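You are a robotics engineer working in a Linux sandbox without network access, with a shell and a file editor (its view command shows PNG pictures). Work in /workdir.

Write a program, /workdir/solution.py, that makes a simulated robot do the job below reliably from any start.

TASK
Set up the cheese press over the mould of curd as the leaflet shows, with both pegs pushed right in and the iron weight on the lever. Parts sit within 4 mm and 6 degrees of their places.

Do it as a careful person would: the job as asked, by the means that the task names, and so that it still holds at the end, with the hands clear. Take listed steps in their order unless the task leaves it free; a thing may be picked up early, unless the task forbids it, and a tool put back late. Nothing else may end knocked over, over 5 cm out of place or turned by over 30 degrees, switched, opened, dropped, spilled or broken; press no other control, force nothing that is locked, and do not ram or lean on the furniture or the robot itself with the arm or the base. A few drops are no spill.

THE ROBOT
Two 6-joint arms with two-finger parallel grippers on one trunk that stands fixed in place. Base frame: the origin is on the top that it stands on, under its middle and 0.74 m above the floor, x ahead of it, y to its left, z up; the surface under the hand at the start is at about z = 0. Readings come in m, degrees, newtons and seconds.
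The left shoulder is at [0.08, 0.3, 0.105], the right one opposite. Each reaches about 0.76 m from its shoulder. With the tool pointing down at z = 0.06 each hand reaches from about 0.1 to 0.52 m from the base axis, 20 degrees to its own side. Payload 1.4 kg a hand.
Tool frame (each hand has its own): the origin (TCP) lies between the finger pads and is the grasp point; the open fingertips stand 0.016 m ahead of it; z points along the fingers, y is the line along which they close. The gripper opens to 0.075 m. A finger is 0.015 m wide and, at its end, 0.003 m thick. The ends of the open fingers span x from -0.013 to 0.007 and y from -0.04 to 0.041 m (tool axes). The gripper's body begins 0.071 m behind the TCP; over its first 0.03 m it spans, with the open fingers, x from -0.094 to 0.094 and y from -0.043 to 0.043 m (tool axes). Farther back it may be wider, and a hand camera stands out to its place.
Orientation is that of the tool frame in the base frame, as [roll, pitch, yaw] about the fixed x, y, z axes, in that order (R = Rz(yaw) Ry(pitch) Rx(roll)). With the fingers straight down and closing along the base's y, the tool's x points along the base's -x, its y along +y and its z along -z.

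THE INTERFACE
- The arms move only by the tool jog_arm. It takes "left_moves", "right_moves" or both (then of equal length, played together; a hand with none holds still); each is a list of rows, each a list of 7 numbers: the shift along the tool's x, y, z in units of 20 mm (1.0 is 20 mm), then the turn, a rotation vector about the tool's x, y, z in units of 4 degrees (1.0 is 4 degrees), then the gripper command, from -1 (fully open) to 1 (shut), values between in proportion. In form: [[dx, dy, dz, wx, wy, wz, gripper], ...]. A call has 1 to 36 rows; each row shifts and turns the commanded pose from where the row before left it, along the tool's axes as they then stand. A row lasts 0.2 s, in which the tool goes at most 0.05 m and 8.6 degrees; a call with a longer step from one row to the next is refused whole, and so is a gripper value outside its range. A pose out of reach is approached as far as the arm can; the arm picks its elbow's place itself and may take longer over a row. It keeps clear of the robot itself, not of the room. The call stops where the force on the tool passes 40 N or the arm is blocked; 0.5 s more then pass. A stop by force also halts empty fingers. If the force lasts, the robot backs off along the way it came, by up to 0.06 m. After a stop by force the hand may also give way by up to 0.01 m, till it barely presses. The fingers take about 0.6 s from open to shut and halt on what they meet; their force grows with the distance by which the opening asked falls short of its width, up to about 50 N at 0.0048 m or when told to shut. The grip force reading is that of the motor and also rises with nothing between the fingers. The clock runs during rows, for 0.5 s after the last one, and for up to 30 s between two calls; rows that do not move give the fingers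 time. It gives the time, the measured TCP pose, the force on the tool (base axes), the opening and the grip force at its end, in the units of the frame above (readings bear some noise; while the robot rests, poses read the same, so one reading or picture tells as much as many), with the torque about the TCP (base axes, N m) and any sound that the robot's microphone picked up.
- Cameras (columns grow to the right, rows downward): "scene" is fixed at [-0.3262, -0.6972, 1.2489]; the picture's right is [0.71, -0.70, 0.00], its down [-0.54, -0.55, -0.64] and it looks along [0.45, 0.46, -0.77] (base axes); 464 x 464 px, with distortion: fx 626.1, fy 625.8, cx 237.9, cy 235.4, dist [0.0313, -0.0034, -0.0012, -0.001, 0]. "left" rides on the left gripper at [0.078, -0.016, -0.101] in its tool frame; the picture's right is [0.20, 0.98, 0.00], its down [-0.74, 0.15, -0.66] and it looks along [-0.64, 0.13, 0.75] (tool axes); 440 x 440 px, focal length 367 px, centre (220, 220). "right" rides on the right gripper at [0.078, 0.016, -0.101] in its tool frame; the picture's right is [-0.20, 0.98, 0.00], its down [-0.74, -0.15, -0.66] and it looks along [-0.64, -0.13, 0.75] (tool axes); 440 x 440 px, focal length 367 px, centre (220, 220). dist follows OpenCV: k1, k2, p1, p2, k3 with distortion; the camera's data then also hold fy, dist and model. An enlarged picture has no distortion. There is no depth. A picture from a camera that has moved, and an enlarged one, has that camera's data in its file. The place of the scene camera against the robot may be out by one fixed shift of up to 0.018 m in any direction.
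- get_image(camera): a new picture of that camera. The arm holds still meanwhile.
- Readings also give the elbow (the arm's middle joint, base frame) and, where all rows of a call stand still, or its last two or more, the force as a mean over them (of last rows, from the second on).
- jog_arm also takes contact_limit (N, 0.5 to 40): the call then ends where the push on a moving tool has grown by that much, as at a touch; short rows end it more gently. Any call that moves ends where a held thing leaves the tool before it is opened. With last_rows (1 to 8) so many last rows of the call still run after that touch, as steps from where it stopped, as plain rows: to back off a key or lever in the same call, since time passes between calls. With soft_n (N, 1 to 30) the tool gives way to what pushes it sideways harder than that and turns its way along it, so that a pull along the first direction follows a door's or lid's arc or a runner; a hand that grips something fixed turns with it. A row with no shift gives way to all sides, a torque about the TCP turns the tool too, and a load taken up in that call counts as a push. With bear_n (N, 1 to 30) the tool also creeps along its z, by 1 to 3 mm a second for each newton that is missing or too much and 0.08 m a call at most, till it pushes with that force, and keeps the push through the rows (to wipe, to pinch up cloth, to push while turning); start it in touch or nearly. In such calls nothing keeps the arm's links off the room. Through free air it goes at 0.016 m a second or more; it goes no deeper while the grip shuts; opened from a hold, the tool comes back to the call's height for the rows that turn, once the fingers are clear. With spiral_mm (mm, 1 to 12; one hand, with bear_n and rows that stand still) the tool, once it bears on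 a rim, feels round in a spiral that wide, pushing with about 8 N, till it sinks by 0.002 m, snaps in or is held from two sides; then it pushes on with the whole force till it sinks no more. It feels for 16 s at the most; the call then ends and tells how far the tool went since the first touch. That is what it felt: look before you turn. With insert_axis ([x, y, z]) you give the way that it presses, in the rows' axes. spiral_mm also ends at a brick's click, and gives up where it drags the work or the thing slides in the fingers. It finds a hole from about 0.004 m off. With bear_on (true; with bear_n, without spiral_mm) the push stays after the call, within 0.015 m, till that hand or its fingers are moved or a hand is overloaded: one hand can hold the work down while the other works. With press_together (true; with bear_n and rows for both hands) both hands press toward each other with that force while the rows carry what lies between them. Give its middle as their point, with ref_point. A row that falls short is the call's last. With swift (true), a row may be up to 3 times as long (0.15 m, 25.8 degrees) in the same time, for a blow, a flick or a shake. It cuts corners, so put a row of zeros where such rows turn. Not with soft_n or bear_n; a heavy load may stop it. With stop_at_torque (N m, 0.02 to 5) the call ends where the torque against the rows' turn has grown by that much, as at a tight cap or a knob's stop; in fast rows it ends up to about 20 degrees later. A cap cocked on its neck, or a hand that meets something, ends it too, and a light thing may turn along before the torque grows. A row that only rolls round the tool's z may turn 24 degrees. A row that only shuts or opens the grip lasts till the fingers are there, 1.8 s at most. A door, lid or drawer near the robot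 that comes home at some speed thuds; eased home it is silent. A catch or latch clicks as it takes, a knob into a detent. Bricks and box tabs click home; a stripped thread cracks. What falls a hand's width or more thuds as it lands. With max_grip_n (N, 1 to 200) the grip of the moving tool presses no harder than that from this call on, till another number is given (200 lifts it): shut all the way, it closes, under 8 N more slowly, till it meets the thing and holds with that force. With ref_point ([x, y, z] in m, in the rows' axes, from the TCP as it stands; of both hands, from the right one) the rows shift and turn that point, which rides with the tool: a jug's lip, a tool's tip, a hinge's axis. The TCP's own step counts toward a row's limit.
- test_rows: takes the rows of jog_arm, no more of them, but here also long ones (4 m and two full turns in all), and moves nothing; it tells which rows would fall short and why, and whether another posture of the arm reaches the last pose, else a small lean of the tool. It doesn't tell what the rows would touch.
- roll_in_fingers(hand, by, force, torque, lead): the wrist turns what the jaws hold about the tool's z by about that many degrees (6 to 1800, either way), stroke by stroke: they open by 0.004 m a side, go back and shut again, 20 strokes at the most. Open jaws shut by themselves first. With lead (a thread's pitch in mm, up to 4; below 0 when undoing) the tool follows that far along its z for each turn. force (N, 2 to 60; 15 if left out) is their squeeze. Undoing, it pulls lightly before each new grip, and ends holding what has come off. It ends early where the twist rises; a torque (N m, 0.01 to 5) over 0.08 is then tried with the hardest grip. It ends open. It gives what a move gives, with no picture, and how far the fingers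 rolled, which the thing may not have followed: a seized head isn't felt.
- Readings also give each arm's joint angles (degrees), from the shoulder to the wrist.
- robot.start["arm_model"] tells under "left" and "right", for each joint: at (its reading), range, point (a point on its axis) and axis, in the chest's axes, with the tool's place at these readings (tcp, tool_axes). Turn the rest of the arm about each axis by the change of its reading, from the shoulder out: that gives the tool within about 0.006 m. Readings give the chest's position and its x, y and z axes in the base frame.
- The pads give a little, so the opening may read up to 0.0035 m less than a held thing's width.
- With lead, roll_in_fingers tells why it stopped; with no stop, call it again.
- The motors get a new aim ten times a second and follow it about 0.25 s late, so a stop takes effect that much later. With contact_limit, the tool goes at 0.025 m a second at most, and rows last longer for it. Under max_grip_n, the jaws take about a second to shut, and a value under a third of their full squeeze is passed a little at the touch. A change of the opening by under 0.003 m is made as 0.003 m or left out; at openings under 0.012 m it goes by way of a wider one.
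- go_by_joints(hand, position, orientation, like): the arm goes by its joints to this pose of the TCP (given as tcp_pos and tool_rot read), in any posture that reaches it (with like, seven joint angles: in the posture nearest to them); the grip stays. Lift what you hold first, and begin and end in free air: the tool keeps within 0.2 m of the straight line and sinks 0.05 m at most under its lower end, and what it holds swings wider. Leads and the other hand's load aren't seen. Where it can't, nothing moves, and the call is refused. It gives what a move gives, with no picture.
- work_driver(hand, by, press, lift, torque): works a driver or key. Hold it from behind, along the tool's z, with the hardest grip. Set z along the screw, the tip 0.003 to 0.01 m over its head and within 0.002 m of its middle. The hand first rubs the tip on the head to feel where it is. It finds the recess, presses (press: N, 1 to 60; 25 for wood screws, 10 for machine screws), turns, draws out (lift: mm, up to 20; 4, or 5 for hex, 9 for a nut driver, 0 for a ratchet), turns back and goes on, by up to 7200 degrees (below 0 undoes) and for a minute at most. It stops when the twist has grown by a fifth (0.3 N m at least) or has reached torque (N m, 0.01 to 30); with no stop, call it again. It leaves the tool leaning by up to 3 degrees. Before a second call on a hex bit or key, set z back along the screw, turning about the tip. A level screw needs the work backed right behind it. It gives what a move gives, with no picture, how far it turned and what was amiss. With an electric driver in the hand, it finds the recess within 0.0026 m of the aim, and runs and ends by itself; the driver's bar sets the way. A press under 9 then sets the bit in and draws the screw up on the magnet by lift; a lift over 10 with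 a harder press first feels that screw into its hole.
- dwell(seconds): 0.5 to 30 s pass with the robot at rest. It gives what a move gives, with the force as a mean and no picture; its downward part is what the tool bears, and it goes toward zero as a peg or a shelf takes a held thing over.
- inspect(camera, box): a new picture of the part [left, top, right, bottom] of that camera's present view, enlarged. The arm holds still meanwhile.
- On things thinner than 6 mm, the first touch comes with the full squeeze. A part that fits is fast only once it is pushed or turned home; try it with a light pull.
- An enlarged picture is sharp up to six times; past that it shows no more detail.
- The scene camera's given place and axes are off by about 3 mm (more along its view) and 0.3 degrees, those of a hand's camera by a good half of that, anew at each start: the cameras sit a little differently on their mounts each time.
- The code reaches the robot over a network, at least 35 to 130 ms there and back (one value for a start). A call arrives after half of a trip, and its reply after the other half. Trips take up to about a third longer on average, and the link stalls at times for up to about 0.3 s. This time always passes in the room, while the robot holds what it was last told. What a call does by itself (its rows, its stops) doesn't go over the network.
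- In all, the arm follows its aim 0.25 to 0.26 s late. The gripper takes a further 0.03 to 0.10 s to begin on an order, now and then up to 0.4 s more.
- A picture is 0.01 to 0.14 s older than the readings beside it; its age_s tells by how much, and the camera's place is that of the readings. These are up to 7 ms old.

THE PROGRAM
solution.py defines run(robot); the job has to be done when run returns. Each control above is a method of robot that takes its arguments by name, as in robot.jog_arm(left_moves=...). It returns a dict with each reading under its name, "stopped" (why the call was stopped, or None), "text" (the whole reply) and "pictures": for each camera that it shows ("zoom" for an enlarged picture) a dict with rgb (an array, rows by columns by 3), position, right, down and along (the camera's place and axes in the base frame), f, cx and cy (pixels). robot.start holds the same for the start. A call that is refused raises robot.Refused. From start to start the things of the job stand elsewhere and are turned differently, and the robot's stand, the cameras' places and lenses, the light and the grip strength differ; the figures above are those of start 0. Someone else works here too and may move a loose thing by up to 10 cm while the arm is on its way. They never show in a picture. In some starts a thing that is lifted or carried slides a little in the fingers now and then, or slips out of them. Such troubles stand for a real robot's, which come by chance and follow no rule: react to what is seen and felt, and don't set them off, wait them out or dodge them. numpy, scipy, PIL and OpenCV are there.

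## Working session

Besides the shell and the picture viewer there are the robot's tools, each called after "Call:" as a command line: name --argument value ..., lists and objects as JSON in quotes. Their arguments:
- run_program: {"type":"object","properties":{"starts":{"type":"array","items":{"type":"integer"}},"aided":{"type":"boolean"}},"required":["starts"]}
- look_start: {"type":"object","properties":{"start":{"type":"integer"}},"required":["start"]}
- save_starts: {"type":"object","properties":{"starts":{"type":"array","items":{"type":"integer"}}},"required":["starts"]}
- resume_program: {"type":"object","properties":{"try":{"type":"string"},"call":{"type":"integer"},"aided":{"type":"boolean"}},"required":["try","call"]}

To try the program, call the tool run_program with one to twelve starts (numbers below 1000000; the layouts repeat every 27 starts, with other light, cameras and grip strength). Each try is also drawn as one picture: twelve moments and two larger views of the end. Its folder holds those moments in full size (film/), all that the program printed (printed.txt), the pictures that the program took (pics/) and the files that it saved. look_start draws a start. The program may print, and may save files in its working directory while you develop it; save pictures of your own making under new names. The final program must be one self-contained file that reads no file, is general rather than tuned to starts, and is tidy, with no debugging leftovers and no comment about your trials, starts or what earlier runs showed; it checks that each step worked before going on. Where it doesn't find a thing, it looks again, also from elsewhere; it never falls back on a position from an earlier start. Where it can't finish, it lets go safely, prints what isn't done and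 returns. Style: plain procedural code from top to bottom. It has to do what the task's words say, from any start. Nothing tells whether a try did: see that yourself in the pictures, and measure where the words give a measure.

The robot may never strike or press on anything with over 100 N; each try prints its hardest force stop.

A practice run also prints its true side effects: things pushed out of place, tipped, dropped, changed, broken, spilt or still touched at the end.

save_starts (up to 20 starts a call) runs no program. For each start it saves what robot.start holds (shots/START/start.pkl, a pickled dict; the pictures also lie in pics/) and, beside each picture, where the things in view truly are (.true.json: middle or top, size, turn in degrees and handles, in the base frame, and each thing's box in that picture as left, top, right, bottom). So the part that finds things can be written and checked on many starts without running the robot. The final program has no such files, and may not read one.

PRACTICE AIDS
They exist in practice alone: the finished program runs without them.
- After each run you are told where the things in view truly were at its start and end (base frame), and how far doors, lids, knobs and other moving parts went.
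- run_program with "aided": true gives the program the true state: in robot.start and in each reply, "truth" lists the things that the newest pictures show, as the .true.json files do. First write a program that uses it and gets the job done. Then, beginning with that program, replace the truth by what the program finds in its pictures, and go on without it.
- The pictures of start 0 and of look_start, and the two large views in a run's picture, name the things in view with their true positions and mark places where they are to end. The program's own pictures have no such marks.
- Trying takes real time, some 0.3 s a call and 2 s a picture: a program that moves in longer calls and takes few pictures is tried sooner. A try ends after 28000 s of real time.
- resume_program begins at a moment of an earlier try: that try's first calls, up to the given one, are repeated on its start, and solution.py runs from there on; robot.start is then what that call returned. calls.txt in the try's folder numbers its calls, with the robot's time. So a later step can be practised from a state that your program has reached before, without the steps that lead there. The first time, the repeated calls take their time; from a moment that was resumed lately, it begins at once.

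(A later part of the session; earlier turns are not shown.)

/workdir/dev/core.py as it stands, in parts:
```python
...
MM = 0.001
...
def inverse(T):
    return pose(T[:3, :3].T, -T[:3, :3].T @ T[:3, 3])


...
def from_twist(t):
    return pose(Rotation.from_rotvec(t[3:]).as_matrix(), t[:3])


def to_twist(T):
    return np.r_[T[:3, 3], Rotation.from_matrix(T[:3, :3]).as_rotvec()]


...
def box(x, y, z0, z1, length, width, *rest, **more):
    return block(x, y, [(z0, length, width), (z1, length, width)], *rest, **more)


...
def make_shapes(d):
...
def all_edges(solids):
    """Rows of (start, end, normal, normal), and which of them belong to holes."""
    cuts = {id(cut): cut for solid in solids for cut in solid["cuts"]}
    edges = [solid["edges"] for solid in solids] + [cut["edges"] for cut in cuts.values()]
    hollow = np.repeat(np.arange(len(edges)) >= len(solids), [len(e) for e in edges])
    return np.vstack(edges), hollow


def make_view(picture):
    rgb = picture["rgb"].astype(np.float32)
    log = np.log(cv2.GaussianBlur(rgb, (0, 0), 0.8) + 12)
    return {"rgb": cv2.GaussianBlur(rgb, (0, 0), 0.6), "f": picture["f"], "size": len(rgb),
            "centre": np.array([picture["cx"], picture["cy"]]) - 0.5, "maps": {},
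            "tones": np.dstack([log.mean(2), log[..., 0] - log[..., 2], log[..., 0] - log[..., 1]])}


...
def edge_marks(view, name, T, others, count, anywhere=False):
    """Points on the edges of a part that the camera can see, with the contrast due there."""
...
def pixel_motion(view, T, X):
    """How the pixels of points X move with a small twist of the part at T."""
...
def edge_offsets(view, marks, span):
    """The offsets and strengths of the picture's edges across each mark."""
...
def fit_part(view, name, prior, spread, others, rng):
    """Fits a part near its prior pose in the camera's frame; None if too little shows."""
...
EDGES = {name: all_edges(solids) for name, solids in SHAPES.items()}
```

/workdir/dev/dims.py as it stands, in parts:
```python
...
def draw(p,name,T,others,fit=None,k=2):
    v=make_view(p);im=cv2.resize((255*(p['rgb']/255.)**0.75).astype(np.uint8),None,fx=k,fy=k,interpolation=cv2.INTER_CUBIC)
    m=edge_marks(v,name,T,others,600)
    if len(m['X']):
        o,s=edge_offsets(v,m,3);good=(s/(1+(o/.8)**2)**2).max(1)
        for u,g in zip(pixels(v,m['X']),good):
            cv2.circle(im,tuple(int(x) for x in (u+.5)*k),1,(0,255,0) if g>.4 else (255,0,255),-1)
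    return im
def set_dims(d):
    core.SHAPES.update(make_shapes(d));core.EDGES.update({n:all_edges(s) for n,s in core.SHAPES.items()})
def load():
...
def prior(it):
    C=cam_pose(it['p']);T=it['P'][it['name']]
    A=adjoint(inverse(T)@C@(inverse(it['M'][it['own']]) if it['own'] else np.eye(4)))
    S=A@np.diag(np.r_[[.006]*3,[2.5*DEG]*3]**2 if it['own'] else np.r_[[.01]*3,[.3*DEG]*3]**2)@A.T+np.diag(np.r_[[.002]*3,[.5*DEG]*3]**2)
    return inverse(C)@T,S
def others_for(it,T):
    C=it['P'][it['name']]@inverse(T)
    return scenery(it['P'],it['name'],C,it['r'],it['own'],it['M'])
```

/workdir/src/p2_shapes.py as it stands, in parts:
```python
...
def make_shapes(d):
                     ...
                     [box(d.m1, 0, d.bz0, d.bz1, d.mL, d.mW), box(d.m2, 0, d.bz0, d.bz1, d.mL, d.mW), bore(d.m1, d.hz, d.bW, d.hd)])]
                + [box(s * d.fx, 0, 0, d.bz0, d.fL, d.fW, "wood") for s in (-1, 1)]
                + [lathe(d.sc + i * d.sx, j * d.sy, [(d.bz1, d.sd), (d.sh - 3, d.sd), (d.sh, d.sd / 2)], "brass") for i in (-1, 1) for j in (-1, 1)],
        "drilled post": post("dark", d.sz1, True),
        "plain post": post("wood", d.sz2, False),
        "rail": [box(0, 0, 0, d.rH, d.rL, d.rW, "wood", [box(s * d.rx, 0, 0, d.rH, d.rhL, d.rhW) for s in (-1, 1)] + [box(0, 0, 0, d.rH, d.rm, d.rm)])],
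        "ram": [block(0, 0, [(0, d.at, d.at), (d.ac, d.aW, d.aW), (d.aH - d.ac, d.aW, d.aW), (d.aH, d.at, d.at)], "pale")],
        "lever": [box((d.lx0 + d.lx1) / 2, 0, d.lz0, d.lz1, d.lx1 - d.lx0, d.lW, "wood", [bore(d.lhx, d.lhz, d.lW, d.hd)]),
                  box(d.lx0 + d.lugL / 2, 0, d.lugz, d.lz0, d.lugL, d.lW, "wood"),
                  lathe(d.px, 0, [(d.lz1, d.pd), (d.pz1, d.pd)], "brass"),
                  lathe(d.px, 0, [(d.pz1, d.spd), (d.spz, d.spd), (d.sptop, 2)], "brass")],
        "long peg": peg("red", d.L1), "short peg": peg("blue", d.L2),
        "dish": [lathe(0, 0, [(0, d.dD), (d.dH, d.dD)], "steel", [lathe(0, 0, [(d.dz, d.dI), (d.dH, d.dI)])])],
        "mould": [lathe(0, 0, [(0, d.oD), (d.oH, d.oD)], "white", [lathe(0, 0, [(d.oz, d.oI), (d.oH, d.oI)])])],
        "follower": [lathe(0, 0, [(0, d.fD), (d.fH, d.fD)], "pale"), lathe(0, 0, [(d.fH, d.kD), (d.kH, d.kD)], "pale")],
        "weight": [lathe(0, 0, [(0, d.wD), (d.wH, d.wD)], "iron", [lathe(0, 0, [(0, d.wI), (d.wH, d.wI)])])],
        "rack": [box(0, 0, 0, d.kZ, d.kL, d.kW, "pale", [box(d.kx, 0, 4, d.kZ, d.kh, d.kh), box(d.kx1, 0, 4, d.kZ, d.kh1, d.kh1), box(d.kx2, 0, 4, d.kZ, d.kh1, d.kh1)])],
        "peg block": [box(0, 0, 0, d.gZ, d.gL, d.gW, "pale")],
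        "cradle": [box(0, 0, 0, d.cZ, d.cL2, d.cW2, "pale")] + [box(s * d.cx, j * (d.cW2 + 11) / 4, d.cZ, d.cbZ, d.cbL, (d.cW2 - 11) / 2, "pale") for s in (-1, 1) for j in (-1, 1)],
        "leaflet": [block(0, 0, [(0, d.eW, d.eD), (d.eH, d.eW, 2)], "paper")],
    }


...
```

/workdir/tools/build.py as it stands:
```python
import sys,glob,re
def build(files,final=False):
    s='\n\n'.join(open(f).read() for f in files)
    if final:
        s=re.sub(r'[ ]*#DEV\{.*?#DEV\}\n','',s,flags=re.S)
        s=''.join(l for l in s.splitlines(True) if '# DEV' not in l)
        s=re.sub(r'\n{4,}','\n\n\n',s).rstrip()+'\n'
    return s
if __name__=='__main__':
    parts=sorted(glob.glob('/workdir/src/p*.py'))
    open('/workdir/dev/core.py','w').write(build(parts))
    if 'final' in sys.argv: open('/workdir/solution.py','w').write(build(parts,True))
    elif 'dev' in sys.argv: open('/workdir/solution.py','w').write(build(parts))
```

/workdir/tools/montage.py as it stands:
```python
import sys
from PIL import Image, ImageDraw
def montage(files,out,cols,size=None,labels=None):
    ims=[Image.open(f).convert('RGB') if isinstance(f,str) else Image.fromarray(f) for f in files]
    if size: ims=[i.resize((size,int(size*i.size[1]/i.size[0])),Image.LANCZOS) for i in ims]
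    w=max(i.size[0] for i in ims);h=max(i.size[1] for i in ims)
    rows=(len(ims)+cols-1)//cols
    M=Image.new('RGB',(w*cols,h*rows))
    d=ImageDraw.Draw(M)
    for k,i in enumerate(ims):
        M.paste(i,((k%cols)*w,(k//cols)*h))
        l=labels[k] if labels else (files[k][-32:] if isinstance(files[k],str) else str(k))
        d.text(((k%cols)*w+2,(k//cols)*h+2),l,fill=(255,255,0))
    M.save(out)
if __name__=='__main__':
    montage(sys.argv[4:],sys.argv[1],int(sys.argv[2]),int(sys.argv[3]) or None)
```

View /workdir/v/a.png

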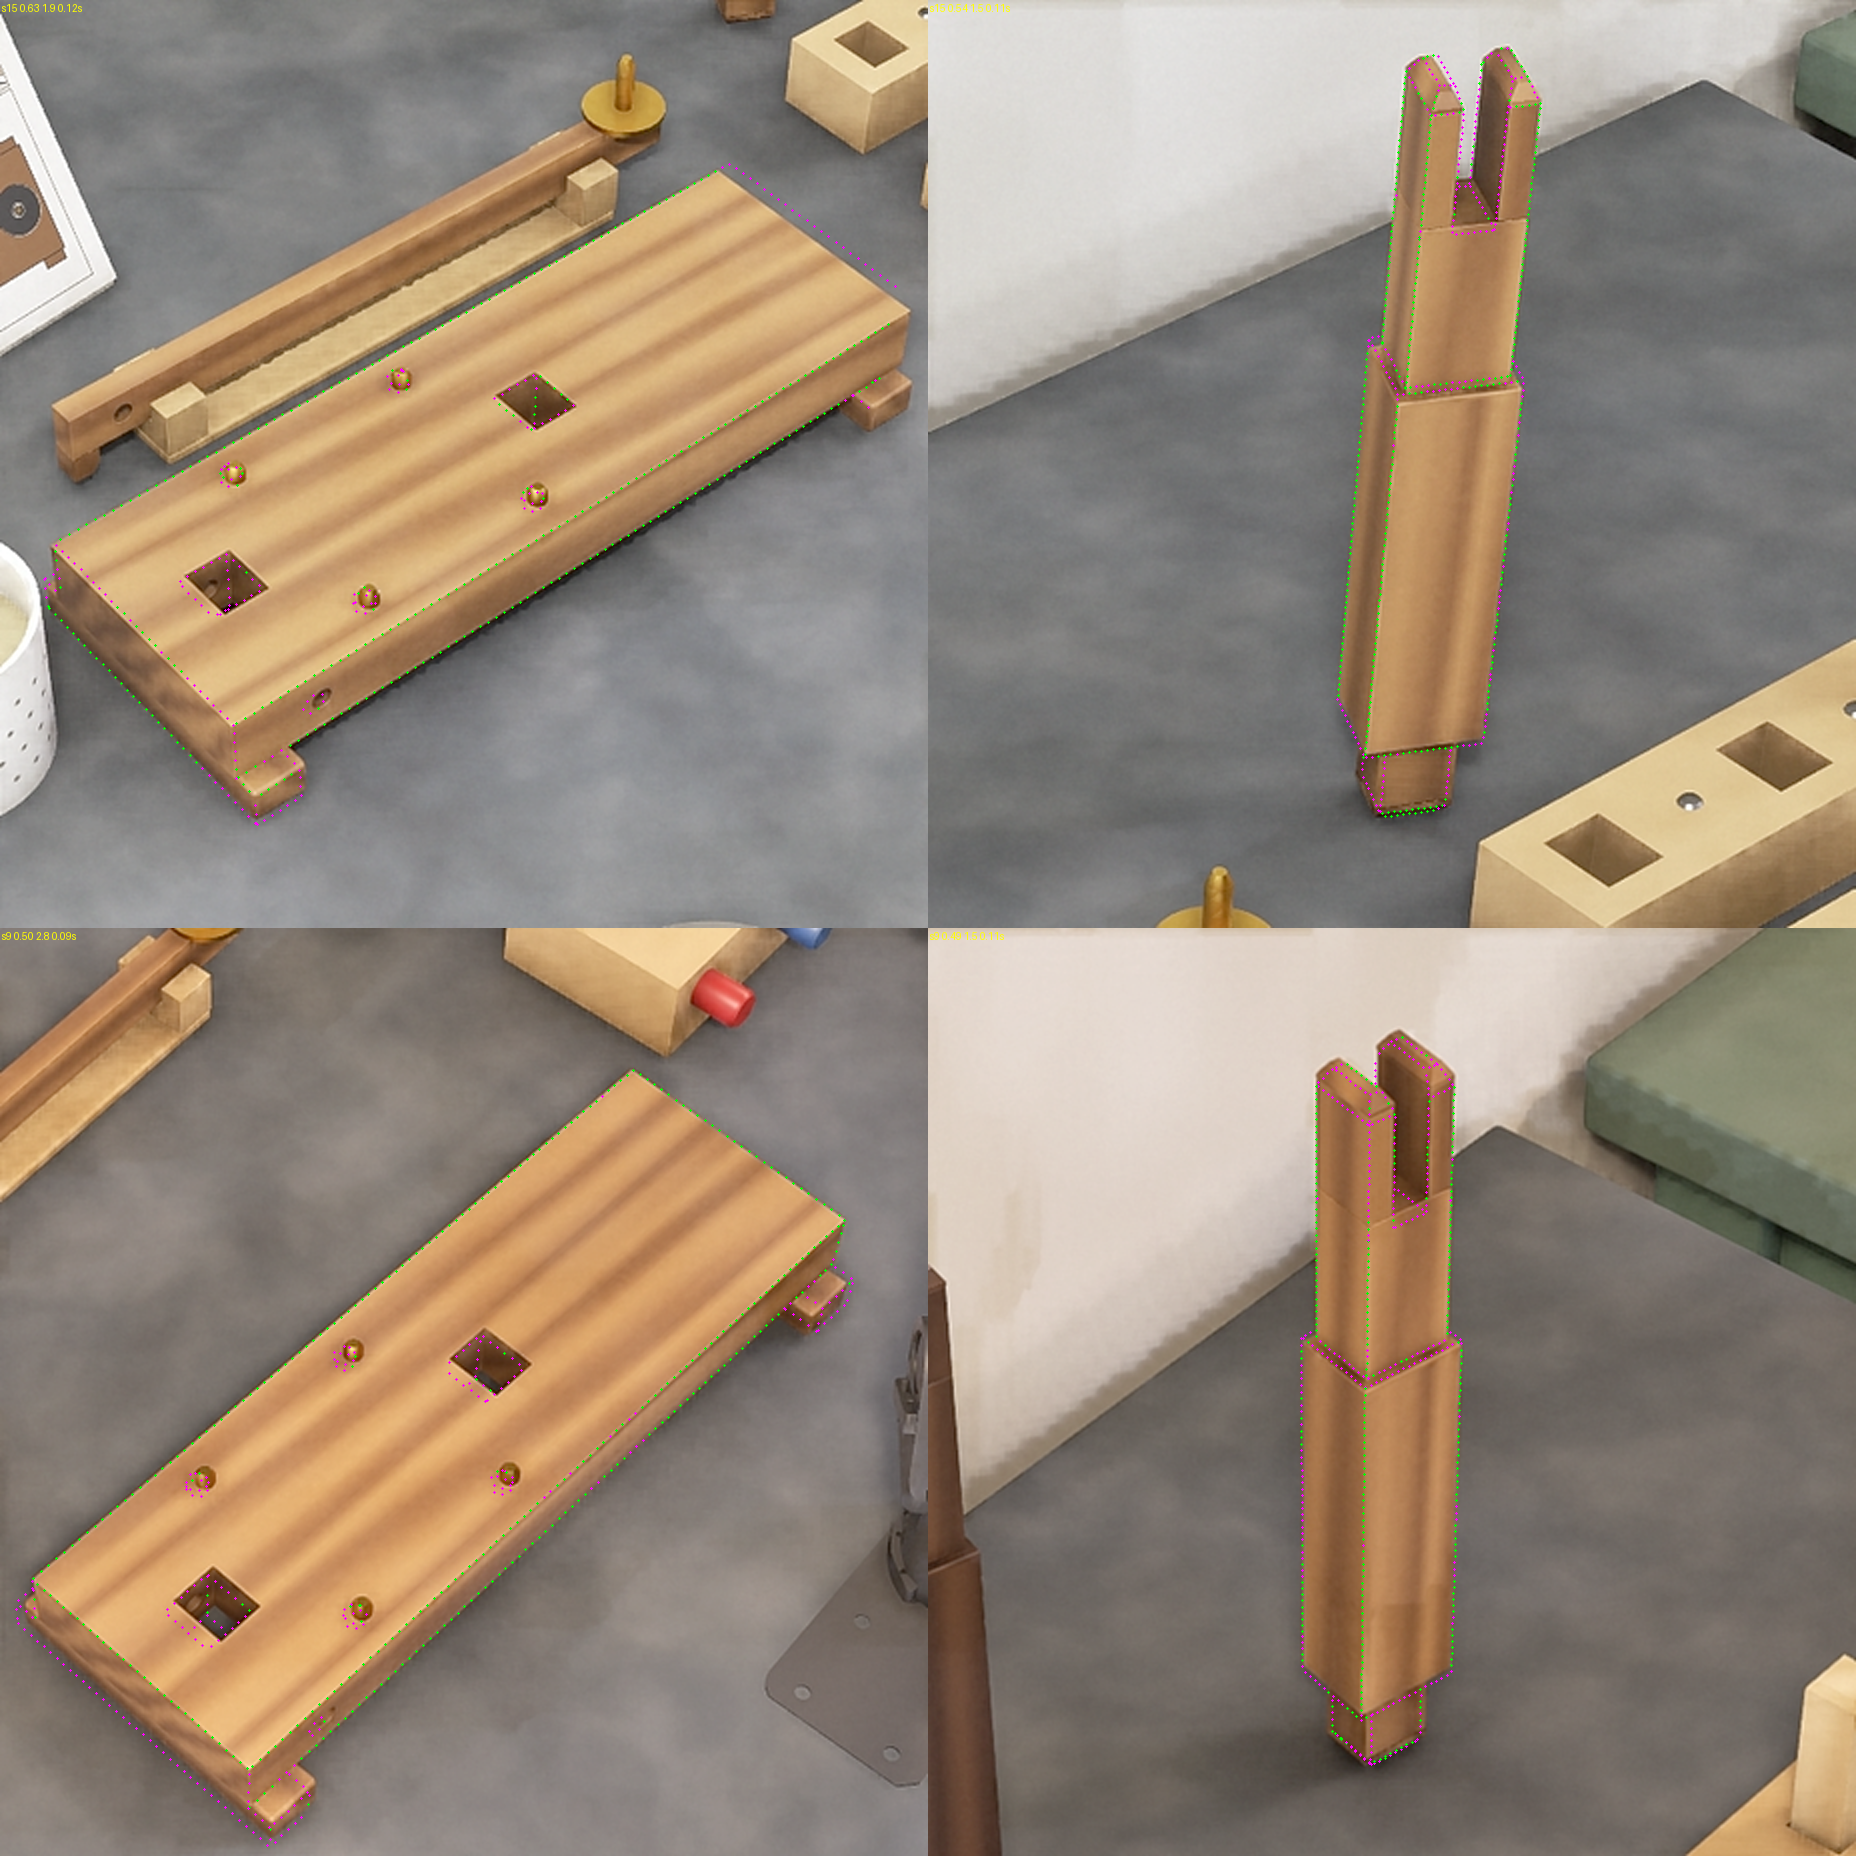

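```bash
cd /workdir; cat >> dev/dims.py <<'E'
def fit_dims(d,groups,keys,items,sched=(2.5,2.5,1.8,1.2,1.2,.8,.5,.4,.3,.3),minq=.25):
    rng=np.random.default_rng(0);its=[]
    for it in items:
        if it['name'] not in groups: continue
        it['v']=make_view(it['p']);T,S=prior(it)
        if it['own']:
            f=fit_part(make_view(it['full']),it['name'],T,S,others_for(it,T),rng)
            if f is None: continue
            T=f['pose'];S=np.linalg.inv(np.linalg.inv(S)+f['rows'].T@f['rows']/30)
        f=fit_part(it['v'],it['name'],T,S,others_for(it,T),rng)
        if f is None or f['quality']<minq or f['count']<25: continue
        it['T']=f['pose'];its.append(it)
    d=dict(d);d0=dict(d)
    for wmm in sched:
        set_dims(d);E0={n:core.EDGES[n][0] for n in groups};dE={n:[] for n in groups}
        for k in keys:
            s=make_shapes({**d,k:d[k]+.05})
            for n in groups: dE[n].append((all_edges(s[n])[0]-E0[n])[:,:2]/.05)
        H=np.eye(len(keys))/25;g=np.array([d0[k]-d[k] for k in keys])/25;back=[]
        for it in its:
            n=it['name'];v=it['v'];T=it['T'];m=edge_marks(v,n,T,others_for(it,T),700)
            if len(m['X'])<20: continue
            ppm=v['f']/m['X'][:,2]*MM;w=np.maximum(wmm*ppm,.7)[:,None]
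            o,s=edge_offsets(v,m,int(min(20,2*w.max()+2)));match=s/(1+(o/w)**2)**2;r=o[np.arange(len(o)),match.argmax(1)];W=match.max(1);it['q']=W.mean()
            W=W/(.5**2+(.2*ppm)**2)/8
            A=np.einsum('nik,nk->ni',pixel_motion(v,T,m['X']),m['normal'])
            De=np.array(dE[n])[:,m['index']];dx=De[:,:,0]+m['share'][None,:,None]*(De[:,:,1]-De[:,:,0])
            B=np.einsum('knj,nj->nk',dx,A[:,:3])
            T0,S=prior(it);Si=np.linalg.inv(S);e=to_twist(inverse(T)@T0)
            Haa=A.T*W@A+Si;Hab=A.T*W@B;ga=A.T*W@r+Si@e;K=np.linalg.solve(Haa,np.c_[Hab,ga])
            H+=B.T*W@B-Hab.T@K[:,:-1];g+=B.T*W@r-Hab.T@K[:,-1];back.append((it,K))
        x=np.linalg.solve(H,g)*1.3
        for k,v_ in zip(keys,x): d[k]+=v_
        for it,K in back: it['T']=it['T']@from_twist(K[:,-1]-K[:,:-1]@x)
    set_dims(d);sd=np.sqrt(np.diag(np.linalg.inv(H)))
    print(groups,len(its),'q',np.round(np.median([i['q'] for i in its]),2),' '.join(f'{k}={d[k]:.2f}({s:.2f})' for k,s in zip(keys,sd)))
    return d,its
def show(its,n=6,cols=3,size=620):
    its=[its[i] for i in np.unique(np.linspace(0,len(its)-1,n).astype(int))]
    return [(draw(it['p'],it['name'],it['T'],others_for(it,it['T'])),f"{it['tag']} {it['q']:.2f}") for it in its]
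E
cat > /tmp/t.py <<'E'
import sys;sys.path.insert(0,'/workdir/dev')
from dims import *
items=load();d=dict(D);d.update(m1=-133,m2=17,sc=-58,slot=13,tL=22,tW=22,mL=23,mW=23,sz2=198);set_dims(d)
d,a=fit_dims(d,['base'],'bW bz0 bz1 fx fL fW m1 m2 mL mW sx sy sc sd sh hz hd'.split(),items)
d,b=fit_dims(d,['drilled post','plain post'],'tL tW tz tc pL pW pz nL nW sz1 sz2 slot cz cL cW cy uz lz hd'.split(),items)
d,c=fit_dims(d,['rail'],'rW rH rx rhL rhW rm'.split(),items)
for g,k in (('dish','dH dI dz'),('mould','oH oI oz'),('follower','fH kD kH'),('weight','wH wI')):
    d,e=fit_dims(d,[g],k.split(),items,minq=.1)
pickle.dump(d,open('dev/d.pkl','wb'))
st,out=pickle.load(open('runs/008_start22/survey.pkl','rb'))
sel=[(i,o) for i,o in enumerate(out) if o[5] is not None and o[0] in ('lever','peg block','ram','rail','follower','weight','dish')][::1]
montage([o[5]['rgb'] for i,o in sel],'v/a.png',6,320,[f'{i} {o[0]}' for i,o in sel])
E
time python3 /tmp/t.py
```

```text
['base'] 35 q 0.66 bW=111.94(0.09) bz0=14.67(0.15) bz1=44.35(0.15) fx=156.71(0.11) fL=23.11(0.22) fW=131.14(0.17) m1=-129.96(0.10) m2=19.82(0.12) mL=20.04(0.10) mW=24.11(0.10) sx=40.48(0.07) sy=40.39(0.06) sc=-55.05(0.10) sd=7.58(0.08) sh=51.27(0.18) hz=30.60(0.41) hd=7.19(0.54)
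['drilled post', 'plain post'] 22 q 0.67 tL=19.76(0.09) tW=23.71(0.11) tz=29.66(0.20) tc=2.48(0.15) pL=29.32(0.08) pW=35.49(0.09) pz=148.36(0.15) nL=23.67(0.08) nW=29.75(0.09) sz1=205.27(0.14) sz2=199.00(0.14) slot=12.88(0.07) cz=234.23(0.07) cL=19.02(0.18) cW=3.64(0.09) cy=10.66(0.05) uz=223.21(0.24) lz=14.26(0.21) hd=8.77(0.14)
['rail'] 6 q 0.8 rW=48.02(0.08) rH=15.49(0.12) rx=75.06(0.06) rhL=25.06(0.10) rhW=31.02(0.12) rm=18.94(0.12)
['dish'] 6 q 0.59 dH=16.07(0.22) dI=96.73(0.08) dz=1.98(0.25)
['mould'] 6 q 0.57 oH=71.78(0.13) oI=75.54(0.12) oz=47.94(0.17)
['follower'] 3 q 0.68 fH=10.79(0.15) kD=29.40(0.09) kH=33.36(0.25)
['weight'] 6 q 0.64 wH=33.09(0.11) wI=12.97(0.14)
real	0m30.972s
user	0m40.349s
sys	0m1.997s
```

View /workdir/v/a.png

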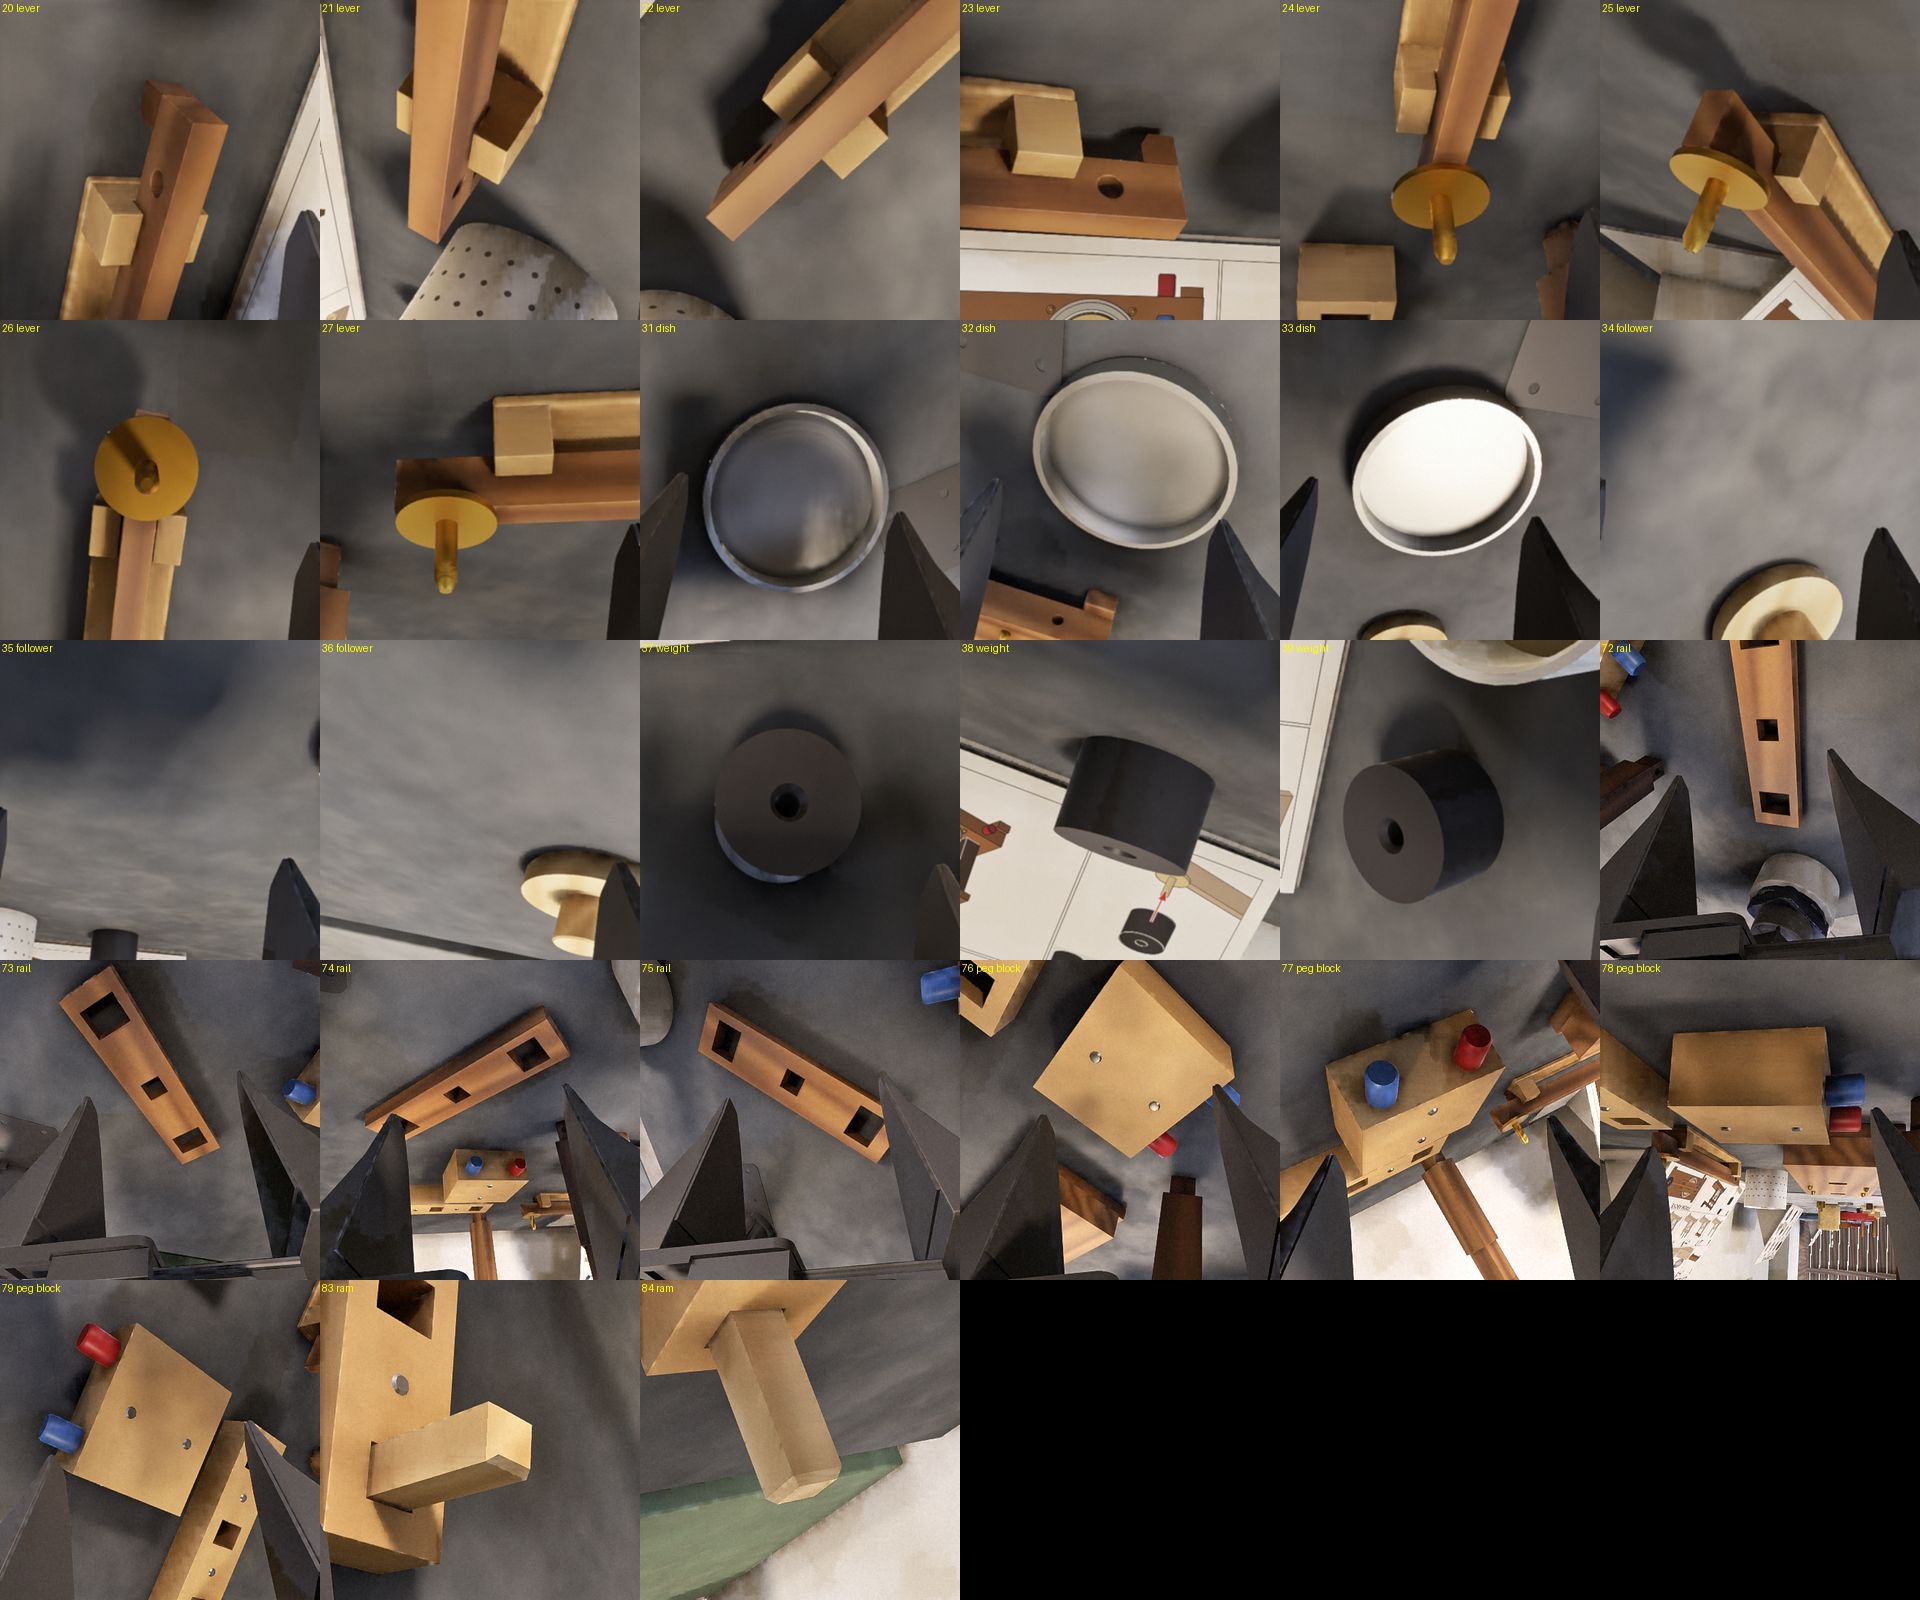

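```bash
cd /workdir; python3 - <<'E'
import re
s=open('src/p2_shapes.py').read()
s=s.replace('''box(d.lx0 + d.lugL / 2, 0, d.lugz, d.lz0, d.lugL, d.lW, "wood"),''','''box(d.lx0 + d.lugL / 2, 0, d.lugz+2, d.lz0, d.lugL, d.lW, "wood"),''')
s=s.replace('''[box(0, 0, 0, d.cZ, d.cL2, d.cW2, "pale")] + [box(s * d.cx, j * (d.cW2 + 11) / 4, d.cZ, d.cbZ, d.cbL, (d.cW2 - 11) / 2, "pale")''','''[box(0, 0, 0, d.cZ, d.cL2, d.cW2, "pale")] + [box(s * d.cx, j * d.cby, d.cZ, d.cbZ, d.cbL, d.cbW, "pale")''').replace('cbZ=26,','cbZ=26,cby=12,cbW=11,')
open('src/p2_shapes.py','w').write(s)
E
python3 tools/build.py
cat > /tmp/t.py <<'E'
import sys;sys.path.insert(0,'/workdir/dev')
from dims import *
items=load();d={**D,**pickle.load(open('dev/d.pkl','rb'))}
d.update(bz0=16,bz1=46,sh=53,hz=31,lW=12,lx1=154,lz0=12,lz1=33,cW2=38,cL2=250,cx=114,kL=170,kx=60,kx2=-60,kh1=21,kZ=34,gZ=50,gL=96,gW=86,hL=24,L1=80,L2=38,aW=18,at=13);set_dims(d)
items=[i for i in items if not(i['tag']=='s21' and i['name']=='lever')]
S=(5,4,3,2.5,2.5,1.8,1.2,1.2,.8,.5,.4,.3,.3)
ims=[]
for g,k in (('lever','lx0 lx1 lW lz0 lugL lugz lhx lhz pd pz1 spd spz sptop'),('cradle','cL2 cW2 cZ cx cbL cbZ cby cbW'),('rack','kL kW kZ kx kh kx1 kx2 kh1'),('peg block','gL gW gZ')):
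    for rep in range(2): d,e=fit_dims(d,[g],k.split(),items,S,minq=.12)
    ims+=show(e,3)
pickle.dump(d,open('dev/d2.pkl','wb'))
montage([a for a,b in ims],'v/a.png',4,480,[b for a,b in ims])
E
time python3 /tmp/t.py
```

```text
['lever'] 14 q 0.73 lx0=-156.95(1.19) lx1=156.70(0.12) lW=12.08(0.06) lz0=11.27(0.12) lugL=11.90(0.18) lugz=-3.04(0.27) lhx=-132.14(1.13) lhz=22.55(0.14) pd=36.22(0.18) pz1=36.14(0.06) spd=7.86(0.08) spz=58.90(0.21) sptop=63.10(0.28)
['lever'] 14 q 0.73 lx0=-156.99(1.19) lx1=156.71(0.12) lW=12.08(0.06) lz0=11.27(0.12) lugL=11.90(0.18) lugz=-3.04(0.27) lhx=-132.20(1.13) lhz=22.54(0.14) pd=36.21(0.18) pz1=36.14(0.06) spd=7.85(0.08) spz=58.89(0.21) sptop=63.06(0.26)
['cradle'] 13 q 0.56 cL2=246.76(1.11) cW2=36.91(0.17) cZ=4.06(0.09) cx=112.98(0.52) cbL=20.16(0.12) cbZ=26.11(0.17) cby=12.65(0.07) cbW=11.06(0.08)
['cradle'] 12 q 0.59 cL2=241.71(1.20) cW2=36.51(0.18) cZ=3.24(0.09) cx=110.68(0.55) cbL=20.16(0.11) cbZ=26.02(0.19) cby=12.71(0.07) cbW=10.95(0.07)
['rack'] 6 q 0.49 kL=174.59(0.88) kW=49.56(0.26) kZ=33.70(0.21) kx=62.51(0.47) kh=19.49(0.39) kx1=0.47(0.33) kx2=-63.46(0.41) kh1=22.48(0.26)
['rack'] 6 q 0.6 kL=182.96(0.79) kW=49.79(0.22) kZ=34.08(0.19) kx=66.71(0.39) kh=20.12(0.31) kx1=1.96(0.25) kx2=-66.47(0.34) kh1=22.65(0.21)
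['peg block'] 7 q 0.81 gL=99.42(0.38) gW=89.48(0.34) gZ=44.34(0.18)
['peg block'] 7 q 0.81 gL=99.45(0.38) gW=89.50(0.34) gZ=44.34(0.18)
real	0m37.260s
user	0m46.334s
sys	0m1.067s
```

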